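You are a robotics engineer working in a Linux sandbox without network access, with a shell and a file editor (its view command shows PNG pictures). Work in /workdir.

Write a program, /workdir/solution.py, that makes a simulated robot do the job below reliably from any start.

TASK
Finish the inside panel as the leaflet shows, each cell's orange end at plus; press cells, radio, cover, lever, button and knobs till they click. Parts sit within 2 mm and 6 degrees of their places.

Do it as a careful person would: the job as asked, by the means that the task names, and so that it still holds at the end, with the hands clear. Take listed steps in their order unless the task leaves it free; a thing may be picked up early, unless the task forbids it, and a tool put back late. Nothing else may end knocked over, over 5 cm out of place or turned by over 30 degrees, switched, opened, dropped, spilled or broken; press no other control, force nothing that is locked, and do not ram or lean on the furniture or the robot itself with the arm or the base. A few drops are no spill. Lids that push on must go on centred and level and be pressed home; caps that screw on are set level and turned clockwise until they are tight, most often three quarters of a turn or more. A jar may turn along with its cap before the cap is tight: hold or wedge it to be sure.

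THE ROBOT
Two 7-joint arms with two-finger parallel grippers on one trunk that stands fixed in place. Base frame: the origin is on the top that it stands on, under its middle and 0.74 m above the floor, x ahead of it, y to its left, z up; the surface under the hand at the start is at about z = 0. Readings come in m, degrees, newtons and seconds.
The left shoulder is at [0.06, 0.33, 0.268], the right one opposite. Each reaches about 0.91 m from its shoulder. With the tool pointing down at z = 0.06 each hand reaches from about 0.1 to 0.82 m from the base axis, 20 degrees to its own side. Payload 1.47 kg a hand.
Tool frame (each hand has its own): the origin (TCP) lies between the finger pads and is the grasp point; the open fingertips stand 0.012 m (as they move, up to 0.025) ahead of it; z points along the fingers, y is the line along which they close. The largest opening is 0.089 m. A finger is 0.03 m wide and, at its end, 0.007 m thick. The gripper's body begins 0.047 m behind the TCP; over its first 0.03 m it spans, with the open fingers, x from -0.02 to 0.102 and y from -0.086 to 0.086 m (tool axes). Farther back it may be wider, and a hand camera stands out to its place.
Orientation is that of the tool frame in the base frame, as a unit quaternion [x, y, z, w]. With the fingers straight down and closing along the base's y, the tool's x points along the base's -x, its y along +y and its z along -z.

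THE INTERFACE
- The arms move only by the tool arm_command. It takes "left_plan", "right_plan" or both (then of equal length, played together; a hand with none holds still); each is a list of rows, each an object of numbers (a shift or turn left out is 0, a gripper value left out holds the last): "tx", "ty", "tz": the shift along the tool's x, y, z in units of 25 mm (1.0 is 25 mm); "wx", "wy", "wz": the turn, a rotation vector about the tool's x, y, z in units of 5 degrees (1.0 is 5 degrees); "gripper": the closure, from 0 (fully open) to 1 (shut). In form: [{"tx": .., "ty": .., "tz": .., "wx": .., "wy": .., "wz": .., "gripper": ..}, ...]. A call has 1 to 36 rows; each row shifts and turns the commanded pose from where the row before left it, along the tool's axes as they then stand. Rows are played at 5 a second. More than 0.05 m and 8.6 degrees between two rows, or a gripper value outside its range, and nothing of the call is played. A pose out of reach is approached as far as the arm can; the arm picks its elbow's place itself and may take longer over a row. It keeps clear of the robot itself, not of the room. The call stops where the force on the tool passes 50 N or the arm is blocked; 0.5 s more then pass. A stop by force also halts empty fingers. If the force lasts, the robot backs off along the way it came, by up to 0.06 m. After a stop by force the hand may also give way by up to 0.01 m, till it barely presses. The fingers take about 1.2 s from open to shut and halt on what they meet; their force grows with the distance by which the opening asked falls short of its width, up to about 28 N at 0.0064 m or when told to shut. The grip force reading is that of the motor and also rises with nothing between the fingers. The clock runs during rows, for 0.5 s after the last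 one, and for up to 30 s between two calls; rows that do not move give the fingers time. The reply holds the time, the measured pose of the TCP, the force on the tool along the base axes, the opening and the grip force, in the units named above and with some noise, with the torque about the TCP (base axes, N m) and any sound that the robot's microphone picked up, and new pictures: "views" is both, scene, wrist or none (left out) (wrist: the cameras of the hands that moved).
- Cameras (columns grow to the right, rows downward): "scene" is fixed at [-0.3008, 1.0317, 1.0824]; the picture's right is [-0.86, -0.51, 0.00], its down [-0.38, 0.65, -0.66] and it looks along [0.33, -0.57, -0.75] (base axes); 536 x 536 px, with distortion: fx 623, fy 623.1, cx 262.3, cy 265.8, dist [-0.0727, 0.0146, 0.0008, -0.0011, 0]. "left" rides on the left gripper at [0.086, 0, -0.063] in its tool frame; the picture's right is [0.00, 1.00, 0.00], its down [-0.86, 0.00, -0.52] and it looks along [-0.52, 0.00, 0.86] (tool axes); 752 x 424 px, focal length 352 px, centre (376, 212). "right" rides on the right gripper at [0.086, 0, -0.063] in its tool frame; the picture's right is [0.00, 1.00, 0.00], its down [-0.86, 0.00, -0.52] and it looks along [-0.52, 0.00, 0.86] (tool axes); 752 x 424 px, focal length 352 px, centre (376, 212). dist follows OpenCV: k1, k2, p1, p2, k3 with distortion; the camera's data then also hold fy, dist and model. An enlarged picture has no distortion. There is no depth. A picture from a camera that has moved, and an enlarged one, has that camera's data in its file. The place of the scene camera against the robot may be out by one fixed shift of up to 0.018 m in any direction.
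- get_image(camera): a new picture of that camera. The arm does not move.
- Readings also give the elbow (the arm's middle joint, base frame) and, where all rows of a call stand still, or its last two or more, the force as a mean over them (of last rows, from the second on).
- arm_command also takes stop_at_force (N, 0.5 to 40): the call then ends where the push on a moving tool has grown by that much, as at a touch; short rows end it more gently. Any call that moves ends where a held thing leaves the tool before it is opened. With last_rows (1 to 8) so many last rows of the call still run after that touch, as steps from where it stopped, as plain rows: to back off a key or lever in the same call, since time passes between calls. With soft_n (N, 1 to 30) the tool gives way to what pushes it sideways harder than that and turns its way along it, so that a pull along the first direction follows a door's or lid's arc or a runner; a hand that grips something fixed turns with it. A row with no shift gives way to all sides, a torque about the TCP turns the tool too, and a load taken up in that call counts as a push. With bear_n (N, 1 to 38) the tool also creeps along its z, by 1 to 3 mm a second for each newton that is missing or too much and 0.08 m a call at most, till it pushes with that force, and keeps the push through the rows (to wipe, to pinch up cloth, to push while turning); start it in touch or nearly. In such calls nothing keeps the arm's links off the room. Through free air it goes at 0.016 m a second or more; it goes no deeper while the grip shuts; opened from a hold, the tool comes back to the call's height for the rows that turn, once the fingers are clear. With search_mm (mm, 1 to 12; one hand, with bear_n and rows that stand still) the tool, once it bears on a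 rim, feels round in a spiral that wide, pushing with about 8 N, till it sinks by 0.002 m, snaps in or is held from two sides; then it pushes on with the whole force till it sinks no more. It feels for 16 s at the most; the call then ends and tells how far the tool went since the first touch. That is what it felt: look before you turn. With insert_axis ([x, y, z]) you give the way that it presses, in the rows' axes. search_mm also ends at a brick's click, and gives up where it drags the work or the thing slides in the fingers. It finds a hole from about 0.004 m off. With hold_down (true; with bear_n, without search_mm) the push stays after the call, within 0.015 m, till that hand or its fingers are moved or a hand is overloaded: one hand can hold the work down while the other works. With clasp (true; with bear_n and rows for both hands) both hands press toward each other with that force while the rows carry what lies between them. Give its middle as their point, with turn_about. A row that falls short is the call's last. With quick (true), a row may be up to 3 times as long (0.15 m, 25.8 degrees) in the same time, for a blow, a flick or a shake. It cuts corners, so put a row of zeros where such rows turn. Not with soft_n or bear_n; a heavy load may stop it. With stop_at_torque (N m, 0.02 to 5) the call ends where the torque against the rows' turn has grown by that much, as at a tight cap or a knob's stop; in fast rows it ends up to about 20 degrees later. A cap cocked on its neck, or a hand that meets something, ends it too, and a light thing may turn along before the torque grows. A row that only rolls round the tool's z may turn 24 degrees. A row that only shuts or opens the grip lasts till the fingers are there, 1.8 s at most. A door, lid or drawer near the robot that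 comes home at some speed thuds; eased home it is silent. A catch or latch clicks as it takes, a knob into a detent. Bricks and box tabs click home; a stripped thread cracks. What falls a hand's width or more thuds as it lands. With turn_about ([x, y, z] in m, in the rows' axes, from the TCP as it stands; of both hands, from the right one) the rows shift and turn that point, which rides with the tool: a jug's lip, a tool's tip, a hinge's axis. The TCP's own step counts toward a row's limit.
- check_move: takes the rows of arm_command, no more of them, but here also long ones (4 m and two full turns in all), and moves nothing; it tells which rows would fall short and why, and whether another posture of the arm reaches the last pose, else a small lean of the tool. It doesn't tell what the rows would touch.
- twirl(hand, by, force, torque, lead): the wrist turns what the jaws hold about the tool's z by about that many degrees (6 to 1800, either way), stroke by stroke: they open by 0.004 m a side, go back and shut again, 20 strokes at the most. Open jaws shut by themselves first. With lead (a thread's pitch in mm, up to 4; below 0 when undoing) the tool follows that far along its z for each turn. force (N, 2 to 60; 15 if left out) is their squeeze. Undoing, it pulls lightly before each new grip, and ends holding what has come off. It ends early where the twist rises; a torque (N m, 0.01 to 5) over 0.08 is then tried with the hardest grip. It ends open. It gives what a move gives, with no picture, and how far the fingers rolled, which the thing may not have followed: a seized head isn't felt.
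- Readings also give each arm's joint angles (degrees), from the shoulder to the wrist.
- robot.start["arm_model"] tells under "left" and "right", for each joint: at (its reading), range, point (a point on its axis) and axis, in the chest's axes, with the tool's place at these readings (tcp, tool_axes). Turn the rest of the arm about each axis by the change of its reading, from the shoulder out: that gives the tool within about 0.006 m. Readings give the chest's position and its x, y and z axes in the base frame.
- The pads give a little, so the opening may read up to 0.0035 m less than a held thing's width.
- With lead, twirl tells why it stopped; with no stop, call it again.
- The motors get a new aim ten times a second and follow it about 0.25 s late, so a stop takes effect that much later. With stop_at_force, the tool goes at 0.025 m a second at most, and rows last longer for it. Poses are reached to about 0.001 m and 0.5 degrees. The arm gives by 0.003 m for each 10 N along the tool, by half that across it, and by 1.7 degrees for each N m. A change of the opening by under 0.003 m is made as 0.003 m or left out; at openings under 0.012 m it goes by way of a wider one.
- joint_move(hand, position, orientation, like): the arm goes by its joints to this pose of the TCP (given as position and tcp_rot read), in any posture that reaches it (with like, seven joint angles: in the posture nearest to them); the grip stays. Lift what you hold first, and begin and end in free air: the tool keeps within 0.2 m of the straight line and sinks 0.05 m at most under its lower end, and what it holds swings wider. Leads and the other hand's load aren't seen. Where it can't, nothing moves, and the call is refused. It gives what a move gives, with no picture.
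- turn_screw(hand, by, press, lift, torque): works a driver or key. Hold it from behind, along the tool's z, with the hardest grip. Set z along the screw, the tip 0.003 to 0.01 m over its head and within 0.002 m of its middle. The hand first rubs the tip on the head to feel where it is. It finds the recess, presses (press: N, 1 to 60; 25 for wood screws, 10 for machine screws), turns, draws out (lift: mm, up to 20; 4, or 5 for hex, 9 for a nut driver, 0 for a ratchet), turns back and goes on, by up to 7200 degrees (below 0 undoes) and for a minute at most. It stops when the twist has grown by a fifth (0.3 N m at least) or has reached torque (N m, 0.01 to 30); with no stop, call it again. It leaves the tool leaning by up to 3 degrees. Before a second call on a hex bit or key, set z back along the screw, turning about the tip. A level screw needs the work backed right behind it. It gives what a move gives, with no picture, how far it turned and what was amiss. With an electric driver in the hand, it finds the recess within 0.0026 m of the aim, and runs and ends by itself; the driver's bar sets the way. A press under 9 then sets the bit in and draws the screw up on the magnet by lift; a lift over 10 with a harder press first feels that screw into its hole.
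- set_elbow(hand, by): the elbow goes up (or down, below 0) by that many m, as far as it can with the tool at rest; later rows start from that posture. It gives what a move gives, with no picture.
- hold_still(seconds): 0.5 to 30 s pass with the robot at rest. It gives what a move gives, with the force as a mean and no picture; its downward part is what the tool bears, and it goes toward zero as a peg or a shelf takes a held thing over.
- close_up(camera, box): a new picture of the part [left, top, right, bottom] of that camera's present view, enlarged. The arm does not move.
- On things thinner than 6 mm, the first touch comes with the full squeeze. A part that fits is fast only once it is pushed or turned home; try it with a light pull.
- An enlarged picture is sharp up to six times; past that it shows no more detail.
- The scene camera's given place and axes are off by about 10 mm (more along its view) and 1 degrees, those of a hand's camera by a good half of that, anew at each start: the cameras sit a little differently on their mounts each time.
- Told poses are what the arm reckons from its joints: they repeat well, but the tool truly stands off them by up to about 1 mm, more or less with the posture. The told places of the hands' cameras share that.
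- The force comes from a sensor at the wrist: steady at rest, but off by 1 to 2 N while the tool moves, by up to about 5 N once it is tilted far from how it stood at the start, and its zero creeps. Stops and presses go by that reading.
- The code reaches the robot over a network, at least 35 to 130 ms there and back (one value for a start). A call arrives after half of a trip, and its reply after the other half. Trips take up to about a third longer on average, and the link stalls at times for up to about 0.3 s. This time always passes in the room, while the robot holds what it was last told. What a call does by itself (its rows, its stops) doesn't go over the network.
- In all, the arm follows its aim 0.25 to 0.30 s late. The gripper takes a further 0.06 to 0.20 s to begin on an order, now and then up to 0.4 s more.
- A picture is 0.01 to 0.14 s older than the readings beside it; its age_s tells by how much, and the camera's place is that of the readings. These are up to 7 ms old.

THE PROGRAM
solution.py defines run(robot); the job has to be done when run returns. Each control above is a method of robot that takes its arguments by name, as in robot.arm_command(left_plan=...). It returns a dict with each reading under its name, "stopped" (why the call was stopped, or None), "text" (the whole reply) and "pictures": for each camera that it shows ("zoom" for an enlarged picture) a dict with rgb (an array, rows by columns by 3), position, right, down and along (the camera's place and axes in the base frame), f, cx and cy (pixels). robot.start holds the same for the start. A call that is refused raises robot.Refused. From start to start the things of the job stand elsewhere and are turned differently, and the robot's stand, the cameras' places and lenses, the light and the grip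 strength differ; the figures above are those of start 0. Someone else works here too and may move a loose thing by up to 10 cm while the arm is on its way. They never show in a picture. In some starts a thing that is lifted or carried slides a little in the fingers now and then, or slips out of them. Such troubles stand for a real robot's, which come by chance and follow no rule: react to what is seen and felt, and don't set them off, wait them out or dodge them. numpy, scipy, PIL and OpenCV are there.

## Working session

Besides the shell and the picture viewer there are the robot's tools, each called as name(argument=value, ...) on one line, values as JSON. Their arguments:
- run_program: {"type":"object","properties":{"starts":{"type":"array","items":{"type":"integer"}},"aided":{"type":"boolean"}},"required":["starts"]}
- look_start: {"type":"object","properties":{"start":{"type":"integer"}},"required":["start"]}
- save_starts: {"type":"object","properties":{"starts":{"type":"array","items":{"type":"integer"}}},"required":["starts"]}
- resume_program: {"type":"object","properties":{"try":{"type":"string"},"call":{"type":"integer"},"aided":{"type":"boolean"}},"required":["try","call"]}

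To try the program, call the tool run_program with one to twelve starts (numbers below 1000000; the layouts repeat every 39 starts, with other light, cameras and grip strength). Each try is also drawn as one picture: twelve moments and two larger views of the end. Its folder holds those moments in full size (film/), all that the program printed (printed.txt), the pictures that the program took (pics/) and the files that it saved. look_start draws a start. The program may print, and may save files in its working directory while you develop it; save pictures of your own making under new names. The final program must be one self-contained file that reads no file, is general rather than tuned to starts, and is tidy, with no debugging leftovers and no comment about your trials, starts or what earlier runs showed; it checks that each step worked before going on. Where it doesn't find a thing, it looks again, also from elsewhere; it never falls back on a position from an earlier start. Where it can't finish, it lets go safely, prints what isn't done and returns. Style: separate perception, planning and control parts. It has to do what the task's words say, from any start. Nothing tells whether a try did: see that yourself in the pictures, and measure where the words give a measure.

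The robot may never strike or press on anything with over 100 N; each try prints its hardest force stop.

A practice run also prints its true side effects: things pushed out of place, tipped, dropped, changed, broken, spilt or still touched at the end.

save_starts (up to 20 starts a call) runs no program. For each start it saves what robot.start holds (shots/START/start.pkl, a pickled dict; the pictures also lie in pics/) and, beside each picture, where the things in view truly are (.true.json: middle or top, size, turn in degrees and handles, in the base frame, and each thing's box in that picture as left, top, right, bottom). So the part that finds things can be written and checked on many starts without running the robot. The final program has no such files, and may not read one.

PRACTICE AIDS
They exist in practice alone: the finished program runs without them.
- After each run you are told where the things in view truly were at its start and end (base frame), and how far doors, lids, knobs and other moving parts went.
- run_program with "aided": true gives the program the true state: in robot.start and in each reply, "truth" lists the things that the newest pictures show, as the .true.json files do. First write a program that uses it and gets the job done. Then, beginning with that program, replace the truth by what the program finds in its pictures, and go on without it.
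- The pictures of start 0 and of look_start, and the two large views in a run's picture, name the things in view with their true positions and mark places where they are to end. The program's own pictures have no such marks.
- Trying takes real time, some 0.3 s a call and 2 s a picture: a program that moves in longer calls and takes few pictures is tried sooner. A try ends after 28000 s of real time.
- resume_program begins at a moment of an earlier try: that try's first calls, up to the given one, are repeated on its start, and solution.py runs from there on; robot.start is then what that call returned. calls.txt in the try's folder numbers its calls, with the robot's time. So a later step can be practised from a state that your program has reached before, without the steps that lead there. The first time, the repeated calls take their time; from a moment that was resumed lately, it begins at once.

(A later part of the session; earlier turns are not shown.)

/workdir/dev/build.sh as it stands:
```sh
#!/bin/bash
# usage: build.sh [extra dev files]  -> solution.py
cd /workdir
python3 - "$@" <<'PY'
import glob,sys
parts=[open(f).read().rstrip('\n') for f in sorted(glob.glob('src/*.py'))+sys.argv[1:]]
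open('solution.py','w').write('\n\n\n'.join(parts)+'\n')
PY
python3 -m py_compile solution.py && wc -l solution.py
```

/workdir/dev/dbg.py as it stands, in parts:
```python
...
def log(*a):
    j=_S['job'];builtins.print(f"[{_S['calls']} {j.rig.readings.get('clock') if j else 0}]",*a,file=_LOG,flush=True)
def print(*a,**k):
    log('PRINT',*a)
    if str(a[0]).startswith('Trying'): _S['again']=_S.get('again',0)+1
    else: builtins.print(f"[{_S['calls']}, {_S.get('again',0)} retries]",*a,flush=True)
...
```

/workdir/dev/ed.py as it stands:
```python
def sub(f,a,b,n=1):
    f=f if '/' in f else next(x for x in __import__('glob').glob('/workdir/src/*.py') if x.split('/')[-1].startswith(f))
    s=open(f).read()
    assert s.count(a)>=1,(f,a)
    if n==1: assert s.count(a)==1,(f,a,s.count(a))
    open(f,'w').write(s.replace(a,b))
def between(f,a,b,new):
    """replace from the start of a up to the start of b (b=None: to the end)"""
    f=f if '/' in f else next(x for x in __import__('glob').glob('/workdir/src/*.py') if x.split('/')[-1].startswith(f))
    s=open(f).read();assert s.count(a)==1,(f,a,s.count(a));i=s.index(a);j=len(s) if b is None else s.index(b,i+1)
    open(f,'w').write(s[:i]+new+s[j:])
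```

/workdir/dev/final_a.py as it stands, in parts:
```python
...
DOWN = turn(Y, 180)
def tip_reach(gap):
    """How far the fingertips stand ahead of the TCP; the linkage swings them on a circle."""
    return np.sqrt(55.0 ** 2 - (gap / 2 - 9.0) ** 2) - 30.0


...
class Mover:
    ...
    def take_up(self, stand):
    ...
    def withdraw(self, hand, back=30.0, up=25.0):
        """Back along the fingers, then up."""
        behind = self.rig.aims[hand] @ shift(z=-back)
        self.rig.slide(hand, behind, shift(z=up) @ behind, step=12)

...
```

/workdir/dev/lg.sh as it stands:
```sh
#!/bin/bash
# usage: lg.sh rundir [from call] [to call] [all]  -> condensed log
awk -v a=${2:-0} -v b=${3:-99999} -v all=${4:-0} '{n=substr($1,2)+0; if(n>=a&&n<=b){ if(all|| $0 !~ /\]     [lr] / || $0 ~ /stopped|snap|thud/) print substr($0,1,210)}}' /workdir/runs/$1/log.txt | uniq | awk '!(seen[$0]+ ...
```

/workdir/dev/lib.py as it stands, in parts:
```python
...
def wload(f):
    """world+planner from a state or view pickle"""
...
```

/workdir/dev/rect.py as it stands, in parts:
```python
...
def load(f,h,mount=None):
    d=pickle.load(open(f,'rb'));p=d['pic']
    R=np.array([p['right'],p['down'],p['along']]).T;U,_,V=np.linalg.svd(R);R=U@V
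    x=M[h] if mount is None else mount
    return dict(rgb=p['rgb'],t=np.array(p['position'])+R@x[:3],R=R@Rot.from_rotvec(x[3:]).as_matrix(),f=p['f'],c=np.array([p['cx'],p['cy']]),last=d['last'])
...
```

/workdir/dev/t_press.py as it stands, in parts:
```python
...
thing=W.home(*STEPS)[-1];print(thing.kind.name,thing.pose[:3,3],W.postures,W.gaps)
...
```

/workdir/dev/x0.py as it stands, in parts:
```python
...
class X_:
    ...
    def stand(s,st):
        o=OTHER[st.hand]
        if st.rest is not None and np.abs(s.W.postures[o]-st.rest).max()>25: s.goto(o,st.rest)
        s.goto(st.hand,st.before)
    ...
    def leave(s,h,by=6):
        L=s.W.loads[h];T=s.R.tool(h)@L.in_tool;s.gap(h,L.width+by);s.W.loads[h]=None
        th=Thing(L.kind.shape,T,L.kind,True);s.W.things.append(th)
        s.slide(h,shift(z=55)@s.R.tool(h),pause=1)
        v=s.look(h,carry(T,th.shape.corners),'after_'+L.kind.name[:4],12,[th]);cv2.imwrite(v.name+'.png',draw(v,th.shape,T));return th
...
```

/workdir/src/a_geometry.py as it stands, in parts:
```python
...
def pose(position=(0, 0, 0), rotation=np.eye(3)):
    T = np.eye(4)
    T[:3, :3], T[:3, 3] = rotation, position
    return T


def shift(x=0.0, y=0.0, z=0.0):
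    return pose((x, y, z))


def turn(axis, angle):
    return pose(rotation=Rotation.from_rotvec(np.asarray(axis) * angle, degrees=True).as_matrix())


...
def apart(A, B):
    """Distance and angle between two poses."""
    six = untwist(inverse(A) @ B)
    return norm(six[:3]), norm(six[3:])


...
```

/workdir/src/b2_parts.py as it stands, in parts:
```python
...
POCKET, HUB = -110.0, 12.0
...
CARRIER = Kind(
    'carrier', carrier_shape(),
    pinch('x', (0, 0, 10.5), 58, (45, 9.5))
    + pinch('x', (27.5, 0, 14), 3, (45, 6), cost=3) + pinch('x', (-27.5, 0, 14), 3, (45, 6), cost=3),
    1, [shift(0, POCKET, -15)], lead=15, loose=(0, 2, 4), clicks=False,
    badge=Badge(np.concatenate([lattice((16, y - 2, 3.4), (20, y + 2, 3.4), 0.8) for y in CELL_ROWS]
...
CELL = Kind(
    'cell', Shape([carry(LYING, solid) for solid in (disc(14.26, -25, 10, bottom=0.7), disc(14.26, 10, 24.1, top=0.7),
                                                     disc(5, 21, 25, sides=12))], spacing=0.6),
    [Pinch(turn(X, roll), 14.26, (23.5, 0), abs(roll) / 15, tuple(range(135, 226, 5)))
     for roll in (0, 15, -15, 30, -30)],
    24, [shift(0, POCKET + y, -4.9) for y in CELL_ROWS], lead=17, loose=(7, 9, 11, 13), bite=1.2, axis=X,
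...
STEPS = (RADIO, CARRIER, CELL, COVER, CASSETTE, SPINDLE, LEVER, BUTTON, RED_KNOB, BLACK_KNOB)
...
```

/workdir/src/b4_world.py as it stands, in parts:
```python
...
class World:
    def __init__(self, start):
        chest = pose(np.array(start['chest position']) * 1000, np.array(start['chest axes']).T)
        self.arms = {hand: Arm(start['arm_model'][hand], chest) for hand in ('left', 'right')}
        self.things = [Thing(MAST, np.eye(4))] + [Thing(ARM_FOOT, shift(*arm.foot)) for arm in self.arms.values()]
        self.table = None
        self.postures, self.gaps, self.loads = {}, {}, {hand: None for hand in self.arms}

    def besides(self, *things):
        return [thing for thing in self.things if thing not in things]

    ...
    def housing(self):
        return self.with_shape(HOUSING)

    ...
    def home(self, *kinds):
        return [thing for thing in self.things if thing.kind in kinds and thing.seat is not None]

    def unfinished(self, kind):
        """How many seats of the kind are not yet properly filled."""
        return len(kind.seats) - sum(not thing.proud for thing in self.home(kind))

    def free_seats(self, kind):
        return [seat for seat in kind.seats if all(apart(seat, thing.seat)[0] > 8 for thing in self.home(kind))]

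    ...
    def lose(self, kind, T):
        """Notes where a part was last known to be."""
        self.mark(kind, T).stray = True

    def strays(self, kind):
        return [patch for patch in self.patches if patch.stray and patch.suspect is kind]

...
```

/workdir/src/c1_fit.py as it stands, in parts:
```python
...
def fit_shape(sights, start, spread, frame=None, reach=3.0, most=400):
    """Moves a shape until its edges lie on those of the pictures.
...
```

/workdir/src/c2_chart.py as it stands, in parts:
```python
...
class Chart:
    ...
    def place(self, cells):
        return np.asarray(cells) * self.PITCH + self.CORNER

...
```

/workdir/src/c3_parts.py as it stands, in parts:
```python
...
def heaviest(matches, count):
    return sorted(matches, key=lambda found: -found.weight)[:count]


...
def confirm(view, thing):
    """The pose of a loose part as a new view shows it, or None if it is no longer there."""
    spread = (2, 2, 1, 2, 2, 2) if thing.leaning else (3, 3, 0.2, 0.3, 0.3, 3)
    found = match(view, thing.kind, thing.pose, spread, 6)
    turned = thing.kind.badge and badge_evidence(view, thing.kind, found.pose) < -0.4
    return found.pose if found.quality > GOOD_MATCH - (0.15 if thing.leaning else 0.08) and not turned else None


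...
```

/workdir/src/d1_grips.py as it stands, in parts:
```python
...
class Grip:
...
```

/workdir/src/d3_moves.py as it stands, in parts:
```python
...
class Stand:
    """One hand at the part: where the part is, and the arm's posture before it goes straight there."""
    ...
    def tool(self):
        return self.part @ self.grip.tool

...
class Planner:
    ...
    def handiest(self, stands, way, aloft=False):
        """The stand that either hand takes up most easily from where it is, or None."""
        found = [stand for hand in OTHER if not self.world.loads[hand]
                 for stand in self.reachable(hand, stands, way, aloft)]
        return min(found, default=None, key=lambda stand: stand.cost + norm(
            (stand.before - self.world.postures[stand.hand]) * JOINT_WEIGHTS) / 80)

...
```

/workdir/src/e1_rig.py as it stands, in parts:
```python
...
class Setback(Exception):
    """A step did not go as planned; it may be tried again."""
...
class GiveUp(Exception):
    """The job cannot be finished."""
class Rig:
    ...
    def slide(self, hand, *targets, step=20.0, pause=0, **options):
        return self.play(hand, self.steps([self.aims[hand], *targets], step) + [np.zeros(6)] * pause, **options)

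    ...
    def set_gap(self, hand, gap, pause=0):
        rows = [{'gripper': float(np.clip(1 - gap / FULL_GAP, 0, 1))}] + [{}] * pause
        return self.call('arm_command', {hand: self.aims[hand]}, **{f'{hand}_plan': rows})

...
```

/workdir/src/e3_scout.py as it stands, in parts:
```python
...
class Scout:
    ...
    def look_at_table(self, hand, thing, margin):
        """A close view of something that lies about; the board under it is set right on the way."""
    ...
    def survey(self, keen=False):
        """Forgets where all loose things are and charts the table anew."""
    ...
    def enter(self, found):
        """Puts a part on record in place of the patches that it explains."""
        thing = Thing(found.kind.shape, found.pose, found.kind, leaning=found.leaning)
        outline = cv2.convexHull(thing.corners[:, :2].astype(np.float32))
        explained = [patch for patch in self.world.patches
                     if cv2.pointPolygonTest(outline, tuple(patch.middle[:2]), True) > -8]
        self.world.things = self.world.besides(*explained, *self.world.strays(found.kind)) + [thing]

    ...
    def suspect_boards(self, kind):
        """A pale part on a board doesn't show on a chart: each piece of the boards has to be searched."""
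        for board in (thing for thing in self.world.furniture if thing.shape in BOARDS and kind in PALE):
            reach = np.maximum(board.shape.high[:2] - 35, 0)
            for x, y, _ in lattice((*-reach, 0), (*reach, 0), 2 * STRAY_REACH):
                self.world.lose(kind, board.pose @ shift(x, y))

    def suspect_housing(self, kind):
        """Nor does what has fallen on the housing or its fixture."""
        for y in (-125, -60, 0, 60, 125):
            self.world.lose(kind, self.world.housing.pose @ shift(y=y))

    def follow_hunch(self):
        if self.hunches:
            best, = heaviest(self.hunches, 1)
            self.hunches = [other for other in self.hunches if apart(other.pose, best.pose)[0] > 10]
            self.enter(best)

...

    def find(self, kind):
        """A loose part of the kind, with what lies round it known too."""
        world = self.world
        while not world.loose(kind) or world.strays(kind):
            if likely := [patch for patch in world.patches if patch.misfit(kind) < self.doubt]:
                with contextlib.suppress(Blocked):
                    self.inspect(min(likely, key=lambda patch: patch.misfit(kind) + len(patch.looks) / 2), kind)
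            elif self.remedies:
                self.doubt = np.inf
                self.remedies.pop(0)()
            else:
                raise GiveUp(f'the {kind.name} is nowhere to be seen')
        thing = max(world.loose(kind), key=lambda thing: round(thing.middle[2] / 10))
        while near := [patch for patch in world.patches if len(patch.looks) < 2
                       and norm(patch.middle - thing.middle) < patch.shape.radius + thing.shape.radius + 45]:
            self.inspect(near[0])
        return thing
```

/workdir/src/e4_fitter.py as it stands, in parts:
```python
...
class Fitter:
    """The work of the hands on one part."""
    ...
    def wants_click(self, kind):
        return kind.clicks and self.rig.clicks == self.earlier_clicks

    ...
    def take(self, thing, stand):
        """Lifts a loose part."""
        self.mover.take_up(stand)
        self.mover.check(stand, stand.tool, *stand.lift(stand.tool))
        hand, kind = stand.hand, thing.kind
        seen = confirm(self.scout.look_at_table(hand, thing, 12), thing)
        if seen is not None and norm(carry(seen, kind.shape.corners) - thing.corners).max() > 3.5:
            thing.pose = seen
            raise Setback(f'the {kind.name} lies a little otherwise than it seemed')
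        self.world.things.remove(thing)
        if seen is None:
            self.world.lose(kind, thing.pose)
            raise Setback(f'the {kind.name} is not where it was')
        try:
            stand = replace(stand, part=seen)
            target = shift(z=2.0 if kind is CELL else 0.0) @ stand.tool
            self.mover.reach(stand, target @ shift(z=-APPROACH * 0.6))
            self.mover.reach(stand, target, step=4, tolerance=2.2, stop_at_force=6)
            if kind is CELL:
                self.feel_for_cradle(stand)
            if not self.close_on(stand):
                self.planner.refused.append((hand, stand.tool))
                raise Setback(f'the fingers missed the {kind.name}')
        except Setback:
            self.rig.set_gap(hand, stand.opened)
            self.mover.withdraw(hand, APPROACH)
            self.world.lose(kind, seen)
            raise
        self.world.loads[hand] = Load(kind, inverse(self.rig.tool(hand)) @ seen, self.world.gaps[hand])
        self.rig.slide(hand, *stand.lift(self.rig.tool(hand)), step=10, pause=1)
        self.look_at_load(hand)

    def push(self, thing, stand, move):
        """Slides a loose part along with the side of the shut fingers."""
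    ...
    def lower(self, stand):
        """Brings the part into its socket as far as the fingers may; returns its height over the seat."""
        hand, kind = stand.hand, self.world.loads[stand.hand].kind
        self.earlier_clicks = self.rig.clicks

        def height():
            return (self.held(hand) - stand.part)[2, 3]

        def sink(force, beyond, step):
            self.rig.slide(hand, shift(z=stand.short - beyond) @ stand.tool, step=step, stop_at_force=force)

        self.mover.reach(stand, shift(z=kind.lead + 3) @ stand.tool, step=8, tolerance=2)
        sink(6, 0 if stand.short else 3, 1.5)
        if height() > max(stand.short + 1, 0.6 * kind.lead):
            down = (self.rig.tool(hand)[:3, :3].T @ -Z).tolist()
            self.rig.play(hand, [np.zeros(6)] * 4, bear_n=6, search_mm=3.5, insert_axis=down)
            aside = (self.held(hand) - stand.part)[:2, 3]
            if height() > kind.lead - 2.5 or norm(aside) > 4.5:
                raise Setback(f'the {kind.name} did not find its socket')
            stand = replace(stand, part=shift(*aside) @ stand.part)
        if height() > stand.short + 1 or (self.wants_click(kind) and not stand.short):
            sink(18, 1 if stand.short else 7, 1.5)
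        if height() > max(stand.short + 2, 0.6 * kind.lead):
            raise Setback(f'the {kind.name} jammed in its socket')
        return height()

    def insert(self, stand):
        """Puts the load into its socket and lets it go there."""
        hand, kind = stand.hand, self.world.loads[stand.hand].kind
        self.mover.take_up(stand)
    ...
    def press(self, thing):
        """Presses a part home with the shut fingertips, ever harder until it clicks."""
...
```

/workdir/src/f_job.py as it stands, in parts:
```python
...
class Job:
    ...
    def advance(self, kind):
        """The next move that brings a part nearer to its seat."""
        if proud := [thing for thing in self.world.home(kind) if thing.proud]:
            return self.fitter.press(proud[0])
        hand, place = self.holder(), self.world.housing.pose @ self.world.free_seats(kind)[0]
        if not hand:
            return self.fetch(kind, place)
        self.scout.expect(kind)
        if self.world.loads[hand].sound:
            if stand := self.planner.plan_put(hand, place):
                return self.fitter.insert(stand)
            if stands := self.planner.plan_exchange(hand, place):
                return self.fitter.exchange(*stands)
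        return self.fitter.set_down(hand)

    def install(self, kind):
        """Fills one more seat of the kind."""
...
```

```bash
cd /workdir && sed -n 1,56p dev/dbg.py | cut -c1-220; sed -n 60,80p dev/lib.py | cut -c1-260; sed -n 125,191p src/c1_fit.py
```

```text
# ---- debugging hooks (dev only) ----
import pickle,time,builtins,traceback,os
np.set_printoptions(precision=1,suppress=True,linewidth=200,legacy='1.25')
_LOG=open('log.txt','w');_S={'n':0,'job':None,'calls':0}
def log(*a):
    j=_S['job'];builtins.print(f"[{_S['calls']} {j.rig.readings.get('clock') if j else 0}]",*a,file=_LOG,flush=True)
def print(*a,**k):
    log('PRINT',*a)
    if str(a[0]).startswith('Trying'): _S['again']=_S.get('again',0)+1
    else: builtins.print(f"[{_S['calls']}, {_S.get('again',0)} retries]",*a,flush=True)
_SH={k.name:k.shape for k in STEPS}|dict(HOUSING=HOUSING,FIXTURE=FIXTURE,EASEL=EASEL,PARTS_BOARD=PARTS_BOARD,CELL_BOARD=CELL_BOARD,MAST=MAST,ARM_FOOT=ARM_FOOT,POCKET_WALLS=POCKET_WALLS,PEGS=PEGS,AHEAD=AHEAD)
_KD={k.name:k for k in STEPS}
def _nm(s): return next((k for k,v in _SH.items() if v is s),None)
def _draw(view,shape,T,im=None,col=(0,255,0)):
    if im is None: im=(255*(view.rgb/255.)**.6).astype(np.uint8)[:,:,::-1].copy()
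    i,rim=shape.seen_from(carry(inverse(T),view.eye));P=carry(T,shape.points[i]);P=P[~view.blocked(P)]
    for u in view.project(P).round().astype(int):
        if 0<=u[0]<im.shape[1] and 0<=u[1]<im.shape[0]: im[u[1],u[0]]=col
    return im
def _save(tag,view,items,extra=None):
    im=None
    for (shape,T),c in zip(items,((0,255,0),(0,0,255),(255,0,255))): im=_draw(view,shape,T,im,c)
    if im is None: im=(255*(view.rgb/255.)**.6).astype(np.uint8)[:,:,::-1].copy()
    name=f"v{_S['calls']:04d}_{tag}".replace(' ','_');cv2.imwrite(name+'.jpg',im,[1,92])
    bl=[(_nm(s) or ('finger',float(s.high[1])),T) for s,T in view.blockers]
    pickle.dump(dict(rgb=cv2.imencode('.png',view.rgb)[1],gains=view.gains,tool=view.tool,pose=view.pose,focal=view.focal,centre=view.centre,blockers=bl,foreign=None if view.foreign is None else cv2.imencode('.png',np.na
def _state():
    j=_S['job'];W=j.world
    return dict(things=[('patch',t.pose,t.size,t.hues,t.looks,t.shape.high-t.shape.low,t.suspect and t.suspect.name,t.stray) if isinstance(t,Patch) else (_nm(t.shape),t.pose,t.seat,t.leaning,t.proud) for t in W.things],t
        loads={h:l and (l.kind.name,l.in_tool,l.width,l.sound) for h,l in W.loads.items()},mounts=j.rig.mounts,gains=j.rig.gains,ms=j.scout.mount_support,postures=dict(W.postures),gaps=dict(W.gaps),surveys=j.scout.survey
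def _restore(W,s):
    W.things=[]
    for t in s['things']:
        if t[0]=='patch': p=Patch(t[1],t[5][:2],t[3]);p.looks=t[4];p.suspect,p.stray=(_KD.get(t[6]),t[7]) if len(t)>7 else (None,False);W.things.append(p)
        else: W.things.append(Thing(_SH[t[0]],t[1],_KD.get(t[0]),*t[2:]))
    W.table=s['table'];W.loads={h:l and Load(_KD[l[0]],*l[1:]) for h,l in s['loads'].items()}
def _wrap(owner,name,after=None,before=None):
    f=getattr(owner,name) if owner else globals()[name]
    def g(*a,**k):
        if before: before(*a,**k)
        t=time.process_time();r=f(*a,**k)
        if after: after(r,time.process_time()-t,*a,**k)
        return r
    setattr(owner,name,g) if owner else globals().__setitem__(name,g)
_note=Rig.note
def _n(s,reply):
    _note(s,reply)
    if _S['job']: _S['calls']+=1
Rig.note=_n
_call=Rig.call
def _c(s,control,aims=(),**a):
    try: r=_call(s,control,aims,**a)
    except Setback as e: log('  !!',control,e);raise
    if control in('get_image','close_up'): return r
    h=a.get('hand') or ('left' if 'left_plan' in a else 'right');rows=a.get(h+'_plan',[])
    what=control if control!='arm_command' else (f"grip {rows[0]['gripper']:.2f}" if 'gripper' in rows[0] else f"rows{len(rows)} "+' '.join(f'{k}={v}' for k,v in a.items() if not k.endswith('plan') and k!='insert_axis'))
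    exec(s[s.index('_SH='):s.index('def _draw')],g);exec(s[s.index('def _restore'):s.index('def _wrap')],g)
def wload(f):
    """world+planner from a state or view pickle"""
    _dbg();d=loadp(glob.glob(f)[0]);s=d.get('state',d);W=World(loadp('/workdir/shots/0/start.pkl'));_restore(W,s);W.postures=s['postures'];W.gaps=s['gaps'];P=Planner(W);P.refused=s['refused']
    if 'rgb' not in d: return W,P
    v=View.__new__(View);v.tool,v.pose,v.focal,v.centre,v.rgb=d['tool'],d['pose'],d['focal'],d['centre'],cv2.imdecode(d['rgb'],1);v.size=np.array(v.rgb.shape[1::-1]);v.gains=d.get('gains',np.ones(3))
    v.blockers=[(_SH[n] if isinstance(n,str) else finger_shape(round(2*(n[1]-18))),T) for n,T in d['blockers']]
    if d.get('foreign') is not None:
        v.foreign=cv2.imdecode(d['foreign'],0).astype(np.float32);v.foreign=np.where(v.foreign==255,np.nan,v.foreign/200).astype(np.float32);v.taken=cv2.imdecode(d['taken'],0).astype(np.float32)
    return W,P,v,d
import json
def pview(f,mount=CAMERA):
    j=json.load(open(f));j['rgb']=cv2.imread(f[:-5]+'.png')[:,:,::-1].copy()
    R=Rotation.from_matrix(np.array([j[k] for k in('right','down','along')]).T).as_matrix()
    tool=pose(np.array(j['position'])*1000,R)@inverse(CAMERA)
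    return View(j,tool[:3,3],mount,np.ones(3))
def edge_evidence(view, shape, T, frame, reach, most):
    """For the edge points in sight: how they move with the frame, and the picture's edges near them (mm)."""
    index, rim = shape.seen_from(carry(inverse(T), view.eye))
    points = carry(T, shape.points[index])
    usable = np.flatnonzero(view.holds(view.project(points), 4) & (view.depth(points) > 20))
    usable = usable[~view.blocked(points[usable])]
    stride = shape.spacing * max(1, len(usable) / most)
    usable = usable[np.linspace(0, len(usable) - 1, min(most, len(usable))).astype(int)]
    index, rim, points = index[usable], rim[usable], points[usable]
    pixels = view.project(points)
    along = view.project(points + shape.tangents[index] @ T[:3, :3].T * 0.1) - pixels
    scale = view.focal / view.depth(points)
    usable = norm(along) > 0.02 * scale
    if usable.sum() < 6:
        return None
    rim, points, pixels, scale = rim[usable], points[usable], pixels[usable], scale[usable]
    normals, lengths = unit(along[usable])[:, ::-1] * [1, -1], stride * norm(along[usable]) / scale / 0.1
    motions = [np.broadcast_to(axis, points.shape) for axis in frame[:3, :3].T]
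    motions += [np.radians(np.cross(axis, points - frame[:3, 3])) for axis in frame[:3, :3].T]
    rates = np.array([((view.project(points + 0.01 * m) - pixels) * normals).sum(axis=1) for m in motions]).T
    offsets, weights = view.edges_near(pixels, normals, np.clip(reach * np.median(scale), 3, 70))
    return rates * 100 / scale[:, None], offsets / scale[:, None], weights, 1 / scale, rim, lengths


def fit_shape(sights, start, spread, frame=None, reach=3.0, most=400):
    """Moves a shape until its edges lie on those of the pictures.

    sights lists (view, shape) or (view, shape, offset), the offset leading from the fitted pose to the
    shape's pose in that view. spread tells how far the start may be off along and about the frame's axes.
    """
    spread = np.maximum(np.asarray(spread, float), 1e-4)
    local = np.eye(4) if frame is None else inverse(start) @ frame
    random = np.random.default_rng(0)
    T, total = start, np.zeros(6)
    while True:
        found = [edge_evidence(view, shape, (offset[0] if offset else np.eye(4)) @ T,
                               (offset[0] if offset else np.eye(4)) @ T @ local, 1.5 * reach, most)
                 for view, shape, *offset in sights]
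        found = [item for item in found if item]
        if not found:
            return Fit(start, 0.0, 0.0, 0.0)
        rates, offsets, weights, pixel, rim, lengths = (np.concatenate(column) for column in zip(*found))
        fine = np.hypot(0.08, 0.45 * pixel)
        steps = np.zeros((1, 6))
        if reach > 0.5:
            steps = random.normal(size=(400, 6)) * spread
            motion = np.sqrt(((steps @ rates.T) ** 2).mean(axis=1))
            steps *= np.minimum(1, random.uniform(0.1, 0.8, 400) * reach / np.maximum(motion, 1e-6))[:, None]
            steps[0] = 0
        for width, count in zip(np.geomspace(max(reach / 4, 0.1), max(reach / 12, 0.05), 7), (24, 16, 12, 8, 6, 4, 1)):
            sigma = np.maximum(width, fine)
            error = offsets - (steps @ rates.T)[..., None]
            near = weights * np.exp(-0.5 * (error / sigma[:, None]) ** 2)
            merit = near.max(axis=2).sum(axis=1) - 1.5 * (((total + steps) / spread) ** 2).sum(axis=1)
            best = np.argsort(-merit)[:count]
            steps, error, near = steps[best], error[best], near[best]
            share = near.max(axis=2) / sigma ** 2
            pull = (near ** 3 * error).sum(axis=2) / np.maximum((near ** 3).sum(axis=2), 1e-30)
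            information = (rates.T * share[:, None]) @ rates / 3
            gradient = (share * pull) @ rates / 3 - (total + steps) / spread ** 2
            steps = steps + np.linalg.solve(information + np.diag(spread ** -2), gradient[..., None])[..., 0]
        T = T @ local @ twist(steps[0]) @ inverse(local)
        total += steps[0]
        if reach <= 0.35:
            agree = (weights * np.exp(-0.5 * (error[0] / np.hypot(0.15, 1.5 * fine)[:, None]) ** 2)).max(axis=1)
            return Fit(T, agree.mean(), agree[rim].mean() if rim.any() else 0.0, lengths.sum())
        reach = max(reach / 2.2, 0.35)
```

```bash
cd /workdir && cat > dev/t_base.py <<'E'
exec(open('/workdir/dev/lib.py').read())
out={}
for f in sorted(glob.glob('runs/03[1238]*/v*_sock1.pkl')+glob.glob('runs/04*/v*_sock1.pkl')):
    W,P,v,d=wload(f);load=next(l for l in W.loads.values() if l)
    if not load.kind.base or not W.home(load.kind.base): continue
    base=W.home(load.kind.base)[0];housing=d['items'][0][1];seat=d['extra']['seat']
    v.blockers=[(s,T) for s,T in v.blockers if s is not base.kind.shape]
    fit=fit_shape([(v,base.shape)],housing@base.seat,(0.5,0.5,0.1,0.1,0.1,0.7),housing@seat,1.5)
    out.setdefault(load.kind.name,[]).append((round(float(fit.support),2),int(fit.length),f[5:-10]))
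for k,l in out.items():
    l.sort();print(k,len(l),'median',l[len(l)//2][:2]);[print('   ',x) for x in l[:(22 if k=='cell' else 5)]]
E
OMP_NUM_THREADS=1 python3 dev/t_base.py
```

```text
cell 215 median (0.67, 1095)
    (0.09, 794, '042_start277/v0256')
    (0.09, 797, '042_start277/v0263')
    (0.13, 880, '042_start277/v0243')
    (0.22, 1274, '042_start277/v0290')
    (0.25, 1100, '042_start277/v0407')
    (0.28, 1230, '042_start277/v0297')
    (0.29, 1142, '042_start277/v0230')
    (0.31, 1178, '042_start277/v0333')
    (0.32, 1003, '042_start277/v0421')
    (0.32, 1056, '042_start277/v0373')
    (0.34, 919, '042_start277/v0436')
    (0.52, 1144, '033_start197/v0210')
    (0.53, 955, '031_start179/v0222')
    (0.55, 757, '032_start184/v0191')
    (0.56, 709, '031_start173/v0206')
    (0.56, 1014, '031_start174/v0216')
    (0.57, 870, '033_start195/v0201')
    (0.57, 982, '031_start166/v0193')
    (0.58, 934, '032_start184/v0129')
    (0.58, 968, '032_start183/v0168')
    (0.58, 1009, '031_start169/v0159')
    (0.58, 1017, '032_start193/v0277')
spindle 47 median (0.76, 302)
    (0.53, 272, '033_start219/v0275')
    (0.67, 272, '032_start193/v0363')
    (0.69, 284, '042_start267/v0326')
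    (0.69, 295, '042_start272/v0280')
    (0.7, 282, '032_start182/v0385')
lever 46 median (0.0, 0)
    (0.0, 0, '031_start166/v0333')
    (0.0, 0, '031_start168/v0338')
    (0.0, 0, '031_start172/v0309')
    (0.0, 0, '031_start177/v0324')
    (0.0, 0, '032_start182/v0414')
button 46 median (0.77, 385)
    (0.07, 157, '042_start267/v0374')
    (0.37, 287, '033_start200/v0354')
    (0.55, 406, '031_start179/v0353')
    (0.62, 413, '033_start229/v0341')
    (0.66, 374, '042_start274/v0332')
```

```bash
cd /workdir && python3 - <<'E'
exec(open('/workdir/dev/ed.py').read())
sub('e4','''            raise Setback(f'the {kind.name} jammed in its socket')
        return height()
''','''            raise Setback(f'the {kind.name} jammed in its socket')
        if height() < stand.short - 4 and self.wants_click(kind):
            # This deep, the fingers have no room to open and leave.
            self.rig.slide(hand, shift(z=stand.short - height()) @ self.rig.tool(hand), step=2)
        return height()
''')
sub('e4','''            self.world.things.remove(thing)
            self.world.lose(kind, thing.pose)
            raise Setback(f'the {kind.name} is not home')
        if self.wants_click(kind):
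            print(f'The {kind.name} is down on its seat, but no click was heard.')
''','''            if kind is CELL:
                self.check_carrier(stand.hand)
            self.world.things.remove(thing)
            self.world.lose(kind, thing.pose)
            raise Setback(f'the {kind.name} is not home')
        if self.wants_click(kind):
            print(f'The {kind.name} is down on its seat, but no click was heard.')

    def check_carrier(self, hand):
        """Nothing holds the carrier in its pocket: the work on a cell may have drawn it out."""
        carrier, = self.world.home(CARRIER)
        if confirm(self.scout.look_at_table(hand, carrier, 8), carrier) is None:
            self.world.unseat(carrier)
            raise Setback('the carrier has left its pocket')
''')
sub('b4','''        self.table = None
''','''        self.table = None
        self.riders = []        # the cells that sit in the carrier while it is out of its pocket
''')
sub('b4','''    def strays(self, kind):''','''    def unseat(self, carrier):
        self.riders = self.home(CELL)
        self.things = self.besides(carrier, *self.riders)
        self.lose(CARRIER, carrier.pose)

    def reseat(self, carrier):
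        """A carrier with cells in it goes home as they are pressed."""
        for cell in self.riders:
            cell.pose, cell.proud = self.housing.pose @ cell.seat, True
        self.things, self.riders, carrier.proud = self.things + self.riders, [], False

    def strays(self, kind):''')
sub('b4','''    def free_seats(self, kind):''','''    def due(self):
        """The kind of part that the leaflet asks for next, if any."""
        return next(filter(self.unfinished, STEPS), None)

    def free_seats(self, kind):''')
sub('f_','''        if proud := [thing for thing in self.world.home(kind) if thing.proud]:
            return self.fitter.press(proud[0])
''','''        if self.world.riders and self.world.home(CARRIER):
            return self.world.reseat(*self.world.home(CARRIER))
        if proud := [thing for thing in self.world.home(kind) if thing.proud]:
            return self.fitter.press(proud[0])
''')
E
sed -n '/def install/,$p' src/f_job.py
```

```text
    def install(self, kind):
        """Fills one more seat of the kind."""
        before = self.world.unfinished(kind)
        self.planner.refused, self.adopted, self.pushes = [], False, 0
        self.scout.expect(kind)
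        for _ in range(self.MOVES):
            try:
                self.advance(kind)
            except Setback as setback:
                print(f'Trying again: {setback}.')
            if self.world.unfinished(kind) < before:
                return
        raise GiveUp(f'the {kind.name} could not be fitted')

    def finish(self):
        """Leaves the hands empty and clear."""
        for step in (lambda: self.holder() and self.fitter.set_down(self.holder()), self.mover.park) * 2:
            with contextlib.suppress(Setback):
                step()


def run(robot):
    job = Job(robot)
    try:
        job.get_bearings()
        for kind in STEPS:
            while job.world.unfinished(kind):
                job.install(kind)
        print('All parts are fitted.')
    except Exception as reason:
        missing = [kind.name for kind in STEPS if job.world.unfinished(kind)]
        print(f'Stopped, as {reason}. Not fitted: {", ".join(missing)}.')
    finally:
        job.finish()
```

```bash
cd /workdir && python3 - <<'E'
exec(open('/workdir/dev/ed.py').read())
sub('f_','''        """Fills one more seat of the kind."""''','''        """Fills one more seat of the kind, unless an earlier step comes undone meanwhile."""''')
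sub('f_','''            if self.world.unfinished(kind) < before:
                return
        raise GiveUp(f'the {kind.name} could not be fitted')
''','''            if self.world.unfinished(kind) < before or self.world.due() is not kind:
                return
        raise GiveUp(f'the {kind.name} could not be fitted')

    def assemble(self):
        for _ in range(2 * sum(len(kind.seats) for kind in STEPS)):
            if not self.world.due():
                return
            self.install(self.world.due())
        raise GiveUp('the parts did not stay in their seats')
''')
sub('f_','''        for kind in STEPS:
            while job.world.unfinished(kind):
                job.install(kind)
''','''        job.assemble()
''')
between('e3','    def follow_hunch(self):','    def find(self, kind):','''    def follow_hunch(self, times=1):
        """Takes the best of the weak matches for the part, if it has come up so many times at one place."""
        def elsewhere(found):
            return [other for other in self.hunches if apart(other.pose, found.pose)[0] > 10]

        repeated = [found for found in self.hunches if len(self.hunches) - len(elsewhere(found)) >= times]
        for best in heaviest(repeated, 1):
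            self.hunches = elsewhere(best)
            self.enter(best)

    def expect(self, kind):
        """Starts afresh on the ways to find a part of this kind."""
        self.hunches, self.doubt = [], 5
        self.remedies = [self.survey, lambda: self.follow_hunch(times=2), lambda: self.suspect_boards(kind),
                         lambda: self.suspect_housing(kind), lambda: self.survey(keen=True)] + [self.follow_hunch] * 3

''')
E
awk 'length>120' src/*.py; tail -22 dev/dbg.py | cut -c1-250; echo /workdir/runs/042_start277/s0186.pkl > dev/resume.txt; dev/build.sh dev/dbg.py
```

```text
_wrap(Fitter,'press',lambda r,t,s,thing:log('  pressed; clicks',s.rig.clicks-s.earlier_clicks))
def _adv(s,kind):
    log('ADVANCE',kind.name);pickle.dump(_state(),open(f"s{_S['calls']:04d}.pkl",'wb'))
_wrap(Job,'advance',before=_adv)
_init=Job.__init__
def _i(s,robot):
    if RESUME and 'arm_model' not in robot.start: robot.start.update({k:v for k,v in pickle.load(open('/workdir/shots/0/start.pkl','rb')).items() if k not in robot.start})
    _init(s,robot);_S['job']=s
Job.__init__=_i
RESUME=None
if os.path.exists('/workdir/dev/resume.txt'):
    RESUME=open('/workdir/dev/resume.txt').read().strip() or None
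if RESUME:
    def _gb(s):
        st=pickle.load(open(RESUME,'rb'));_restore(s.world,st);s.rig.mounts=st['mounts'];s.rig.gains=st.get('gains',s.rig.gains);s.scout.mount_support=st['ms'];s.scout.surveys=st['surveys'];_S['calls']=int(RESUME[-8:-4])
    Job.get_bearings=_gb
_run=run
def run(robot):
    t=time.time()
    try: _run(robot)
    except BaseException: log(traceback.format_exc());raise
    finally: print('end clock',_S['job'].rig.readings.get('clock'),'cpu',round(time.process_time()),'wall',round(time.time()-t))
2892 solution.py
```

resume_program(try="042_start277", call=186)

```text
start 277: the program ran to its end; ended at 907 s after 281 calls; force stops 0; side effects: none; picture: runs/043_start277/film.png
truly, at the start (base frame, m): cell carrier middle [0.423, -0.478, 0.011], turned 106.0 degrees; return spring cassette middle [0.052, -0.178, 0.009], turned 21.0 degrees; lever spindle middle [0.2, 0.2, 0.025], turned -90.0 degrees; radio module middle [0.344, 0.059, 0.005], turned -109.0 degrees; alkaline cell middle [0.119, -0.464, 0.012], turned -108.0 degrees; alkaline cell middle [0.104, -0.509, 0.012], turned 72.0 degrees; alkaline cell middle [0.089, -0.555, 0.012], turned 72.0 degrees; alkaline cell middle [0.075, -0.601, 0.012], turned -108.0 degrees; cell cover middle [0.478, -0.623, 0.009], turned 144.0 degrees; paddle lever middle [0.284, 0.19, 0.015], turned -133.0 degrees; lever button middle [0.342, -0.319, 0.007], turned -34.0 degrees; thumb turn knob middle [0.124, 0.038, 0.013], turned 146.0 degrees; privacy turn knob middle [0.098, -0.105, 0.013], turned 151.0 degrees; inside panel leaflet middle [0.492, -0.175, 0.133], turned -95.0 degrees; inside panel housing middle [0.22, -0.2, 0.022], turned -90.0 degrees; lever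 parts board middle [0.235, 0.125, 0.013], turned -90.0 degrees
truly, at the end (base frame, m): return spring cassette middle [0.22, -0.188, 0.034], turned -90.0 degrees; radio module middle [0.22, -0.24, 0.033], turned -90.0 degrees; cell cover middle [0.221, -0.31, 0.044], turned 90.0 degrees; paddle lever middle [0.22, -0.214, 0.059], turned -91.0 degrees; lever button middle [0.22, -0.188, 0.075], turned -30.0 degrees; thumb turn knob middle [0.22, -0.132, 0.039], turned 90.0 degrees; privacy turn knob middle [0.22, -0.084, 0.039], turned 90.0 degrees
[463, 2 retries] All parts are fitted.
[465, 2 retries] end clock 906.5 cpu 88 wall 588
```

```bash
cd /workdir && dev/lg.sh 043_start277 186 262 | cut -c1-175; grep -c "no click" runs/043_start277/log.txt
```

```text
[186 383.4] ADVANCE cell
[186 383.4]   plan_press 0s right cost 9.1 tilt 10 w 0.0 open 0 short 0.0 grip [  2.5  -0.9  25.1 -99.7 142.4 -12.5]
[192 395.4]     r rows15 stop_at_force=14 p [ 223.9 -298.9   62. ] e [0. 0. 0.] gap 0.0 F [-0.4  0.1  1.2] stopped in row 15  snap 
[193 397.2]   pressed; clicks 1
[193 397.2] ADVANCE cell
[193 397.2]   plan_take 4s right cost 26.1 tilt 10 w 14.3 open 28 short 0.0 grip [  11.7    0.    25.4 -179.3   -0.    15.7]
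[199 412.1]   confirm cell [-0.2  1.   0.  -0.  -0.1  0. ] 0.94 [ 105.  -508.3   12. ]
[203 419.3]     r rows5 stop_at_force=3.5 p [  93.5 -505.1   36.4] e [0. 0. 0.] gap 18.1 F [-0.2  0.1  1.4] stopped in row 5 (  
[207 423.7]   in hand cell [ 0.1 -0.4 -0.2  0.1  0.2 -0.1] sup 0.73 0.79
[207 423.7] ADVANCE cell
[207 423.7]   plan_put 0s right cost 4.8 tilt 10 w 14.1 open 18 short 7 grip [ 11.8   0.1  24.4 179.3  -0.3 -15.8]
[207 423.7]   !! joint_move the robot refused joint_move: it found no way there; nothing moved
[208 426.6]   !! joint_move the robot refused joint_move: it found no way there; nothing moved
[215 433.4]   in hand cell [ 0.2 -0.1 -0.2  0.   0.1 -0.1] sup 0.7 0.76
[215 433.4]   socket housing moved [-0.   0.4 -0.  -0.  -0.   0. ] sup [0.71, 0.76] base [-0.2  0.4 -0.3 -0.   0.  -0. ] at [ 221.2 -319.5   29.8]
[217 438.3]   lowered to 7.0
[219 441.2] ADVANCE cell
[219 441.2]   plan_press 0s right cost 10.2 tilt 0 w 0.0 open 0 short 0.0 grip [ -0.    0.   24.3 127.3 127.3  -0. ]
[226 454.8]     r rows15 stop_at_force=14 p [ 221.6 -319.7   61.6] e [0. 0. 0.] gap 0.0 F [-0.8  0.   1.5] stopped in row 15  snap 
[227 456.6]   pressed; clicks 1
[227 456.6] ADVANCE cell
[227 456.6]   plan_take 1s right cost 14.5 tilt 14 w 14.3 open 28 short 0.0 grip [  13.6    0.    24.8 -178.5   -0.    23.5]
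[232 464.6]   confirm cell [-0.6  0.2  0.2  0.1  0.2  0.2] 0.96 [  75.  -600.5   12. ]
[240 475.9]   in hand cell [-0.1 -0.1  0.   0.  -0.1  0.8] sup 0.68 0.77
[240 475.9] ADVANCE cell
[240 475.9]   plan_put 0s right cost 4.9 tilt 15 w 14.1 open 18 short 9 grip [  13.7   -0.2   24.7 -178.2   -1.    23. ]
[245 480.6]   in hand cell [ 0.6  0.   0.1 -0.1  3.1 -0.2] sup 0.71 0.77
[245 480.6]   socket housing moved [ 0.1  0.9 -0.  -0.  -0.  -0.1] sup [0.63, 0.78] base [ 0.2 -0.5 -0.2 -0.1 -0.1  0.1] at [ 221.7 -341.    29.9]
[247 485.2]   lowered to 9.43
[249 488.2] ADVANCE cell
[249 488.2]   plan_press 0s right cost 10.2 tilt 0 w 0.0 open 0 short 0.0 grip [  -0.    -0.    24.3 -127.3  127.3    0. ]
[255 500.7]     r rows15 stop_at_force=14 p [ 222.3 -341.1   61.4] e [0. 0. 0.] gap 0.0 F [-0.1  0.1  0.5] stopped in row 15  snap 
[256 502.5]   pressed; clicks 1
[256 502.5] ADVANCE cover
[256 502.5]   plan_take 1s right cost 11.0 tilt 15 w 12.0 open 26 short 0.0 grip [   6.3    0.    36.4 -178.5   -0.    23.5]
[261 510.3]   confirm cover [-0.9 -1.5  0.3 -0.1  0.3 -0.2] 0.85 [ 477.6 -624.     9. ]
0
```

```bash
cd /workdir && cat > dev/force_unseat.py <<'E'
_press=Fitter.press
def _p(s,thing):
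    if thing.kind is CELL and not _S.get('unseated'):
        _S['unseated']=1;W=s.world
        at=W.housing.pose@shift(27.5,POCKET-24,0.5)
        stands=[Stand('',Grip(turn(Z,h)@DOWN@shift(z=-tip_reach(3)),3),at,10.) for h in (90,-90)]
        st=s.planner.handiest(stands,lambda st:[st.tool,shift(z=40)@st.tool]);h=st.hand
        s.mover.take_up(st);s.rig.slide(h,st.tool,step=4,stop_at_force=6);s.rig.set_gap(h,0,pause=1)
        up=shift(z=16.5)@s.rig.tool(h);s.rig.slide(h,up,shift(x=12)@up,step=3,pause=1)
        s.rig.set_gap(h,12,pause=2);s.mover.withdraw(h,40);log('UNSEATED')
    return _press(s,thing)
Fitter.press=_p
_asm=Job.assemble
def _a(s):
    while s.world.due() in (CARRIER,CELL): s.install(s.world.due())
Job.assemble=_a
E
dev/build.sh dev/dbg.py dev/force_unseat.py
```

```text
2910 solution.py
```

resume_program(try="042_start277", call=186)

```text
start 277: the program ran to its end; ended at 388 s after 2 calls; force stops 0; side effects: none; picture: runs/044_start277/film.png
truly, at the start (base frame, m): cell carrier middle [0.423, -0.478, 0.011], turned 106.0 degrees; return spring cassette middle [0.052, -0.178, 0.009], turned 21.0 degrees; lever spindle middle [0.2, 0.2, 0.025], turned -90.0 degrees; radio module middle [0.344, 0.059, 0.005], turned -109.0 degrees; alkaline cell middle [0.119, -0.464, 0.012], turned -108.0 degrees; alkaline cell middle [0.104, -0.509, 0.012], turned 72.0 degrees; alkaline cell middle [0.089, -0.555, 0.012], turned 72.0 degrees; alkaline cell middle [0.075, -0.601, 0.012], turned -108.0 degrees; cell cover middle [0.478, -0.623, 0.009], turned 144.0 degrees; paddle lever middle [0.284, 0.19, 0.015], turned -133.0 degrees; lever button middle [0.342, -0.319, 0.007], turned -34.0 degrees; thumb turn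 knob middle [0.124, 0.038, 0.013], turned 146.0 degrees; privacy turn knob middle [0.098, -0.105, 0.013], turned 151.0 degrees; inside panel leaflet middle [0.492, -0.175, 0.133], turned -95.0 degrees; inside panel housing middle [0.22, -0.2, 0.022], turned -90.0 degrees; lever parts board middle [0.235, 0.125, 0.013], turned -90.0 degrees
truly, at the end (base frame, m): cell carrier middle [0.221, -0.309, 0.031], turned -90.0 degrees; return spring cassette middle [0.052, -0.178, 0.009], turned 21.0 degrees; lever spindle middle [0.2, 0.2, 0.025], turned -90.0 degrees; radio module middle [0.221, -0.239, 0.033], turned -91.0 degrees; alkaline cell middle [0.221, -0.277, 0.03], turned -92.0 degrees; alkaline cell middle [0.104, -0.509, 0.012], turned 72.0 degrees; alkaline cell middle [0.221, -0.298, 0.034], turned -91.0 degrees; alkaline cell middle [0.075, -0.6, 0.012], turned -108.0 degrees; cell cover middle [0.478, -0.623, 0.009], turned 144.0 degrees; paddle lever middle [0.284, 0.19, 0.015], turned -133.0 degrees; lever button middle [0.342, -0.319, 0.007], turned -34.0 degrees; thumb turn knob middle [0.124, 0.038, 0.013], turned 146.0 degrees; privacy turn knob middle [0.098, -0.105, 0.013], turned 151.0 degrees
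[186, 0 retries] Stopped, as 'NoneType' object has no attribute 'hand'. Not fitted: cell, cover, cassette, spindle, lever, button, privacy knob, thumb knob.
[188, 0 retries] end clock 388.4 cpu 1 wall 4
```

```bash
cd /workdir && python3 - <<'E'
s=open('dev/force_unseat.py').read()
s=s.replace("stands=[Stand('',Grip(turn(Z,h)@DOWN@shift(z=-tip_reach(3)),3),at,10.) for h in (90,-90)]","stands=[Stand('',Grip(turn(Z,h)@DOWN@turn(Y,n)@turn(X,l)@shift(z=-tip_reach(3)),3),at,10.,cost=abs(n)/3+abs(l)) for h in (90,-90) for n in (0,8,-8,15,-15) for l in (0,4,-4)]")
open('dev/force_unseat.py','w').write(s)
E
cat > /tmp/t.py <<'E'
exec(open('/workdir/dev/lib.py').read())
W,P=wload('runs/042_start277/s0186.pkl')
at=W.housing.pose@shift(27.5,POCKET-24,0.5)
stands=[Stand('',Grip(turn(Z,h)@DOWN@turn(Y,n)@turn(X,l)@shift(z=-tip_reach(3)),3),at,10.,cost=abs(n)/3+abs(l)) for h in (90,-90) for n in (0,8,-8,15,-15) for l in (0,4,-4)]
st=P.handiest(stands,lambda st:[st.tool,shift(z=40)@st.tool]);print(st and (st.hand,st.cost,st.tool.round(2)))
E
python3 /tmp/t.py; dev/build.sh dev/dbg.py dev/force_unseat.py
```

```text
('right', np.float64(11.427940231353897), array([[  -0.  ,   -1.  ,   -0.07,  250.58],
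       [  -0.97,   -0.02,    0.26, -339.8 ],
       [  -0.26,    0.07,   -0.96,   59.09],
       [   0.  ,    0.  ,    0.  ,    1.  ]]))
2910 solution.py
```

resume_program(try="042_start277", call=186)

```text
start 277: the program ran to its end; ended at 2827 s after 532 calls; force stops 3, the hardest at 60 N; side effects: none; picture: runs/045_start277/film.png
truly, at the start (base frame, m): cell carrier middle [0.423, -0.478, 0.011], turned 106.0 degrees; return spring cassette middle [0.052, -0.178, 0.009], turned 21.0 degrees; lever spindle middle [0.2, 0.2, 0.025], turned -90.0 degrees; radio module middle [0.344, 0.059, 0.005], turned -109.0 degrees; alkaline cell middle [0.119, -0.464, 0.012], turned -108.0 degrees; alkaline cell middle [0.104, -0.509, 0.012], turned 72.0 degrees; alkaline cell middle [0.089, -0.555, 0.012], turned 72.0 degrees; alkaline cell middle [0.075, -0.601, 0.012], turned -108.0 degrees; cell cover middle [0.478, -0.623, 0.009], turned 144.0 degrees; paddle lever middle [0.284, 0.19, 0.015], turned -133.0 degrees; lever button middle [0.342, -0.319, 0.007], turned -34.0 degrees; thumb turn knob middle [0.124, 0.038, 0.013], turned 146.0 degrees; privacy turn knob middle [0.098, -0.105, 0.013], turned 151.0 degrees; inside panel leaflet middle [0.492, -0.175, 0.133], turned -95.0 degrees; inside panel housing middle [0.22, -0.2, 0.022], turned -90.0 degrees; lever parts board middle [0.235, 0.125, 0.013], turned -90.0 degrees
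truly, at the end (base frame, m): cell carrier middle [0.221, -0.31, 0.031], turned -90.0 degrees; return spring cassette middle [0.052, -0.178, 0.009], turned 21.0 degrees; lever spindle middle [0.2, 0.2, 0.025], turned -90.0 degrees; radio module middle [0.221, -0.24, 0.033], turned -91.0 degrees; alkaline cell middle [0.221, -0.278, 0.03], turned -91.0 degrees; alkaline cell middle [0.221, -0.321, 0.03], turned -90.0 degrees; alkaline cell middle [0.221, -0.299, 0.03], turned -91.0 degrees; alkaline cell middle [0.221, -0.342, 0.03], turned -89.0 degrees; cell cover middle [0.478, -0.623, 0.009], turned 144.0 degrees; paddle lever middle [0.284, 0.19, 0.015], turned -133.0 degrees; lever button middle [0.342, -0.319, 0.007], turned -34.0 degrees; thumb turn knob middle [0.124, 0.038, 0.013], turned 146.0 degrees; privacy turn knob middle [0.098, -0.105, 0.013], turned 151.0 degrees
[603, 3 retries] The cell is down on its seat, but no click was heard.
[622, 3 retries] The cell is down on its seat, but no click was heard.
[712, 3 retries] All parts are fitted.
[714, 3 retries] end clock 2826.7 cpu 4802 wall 6564
```

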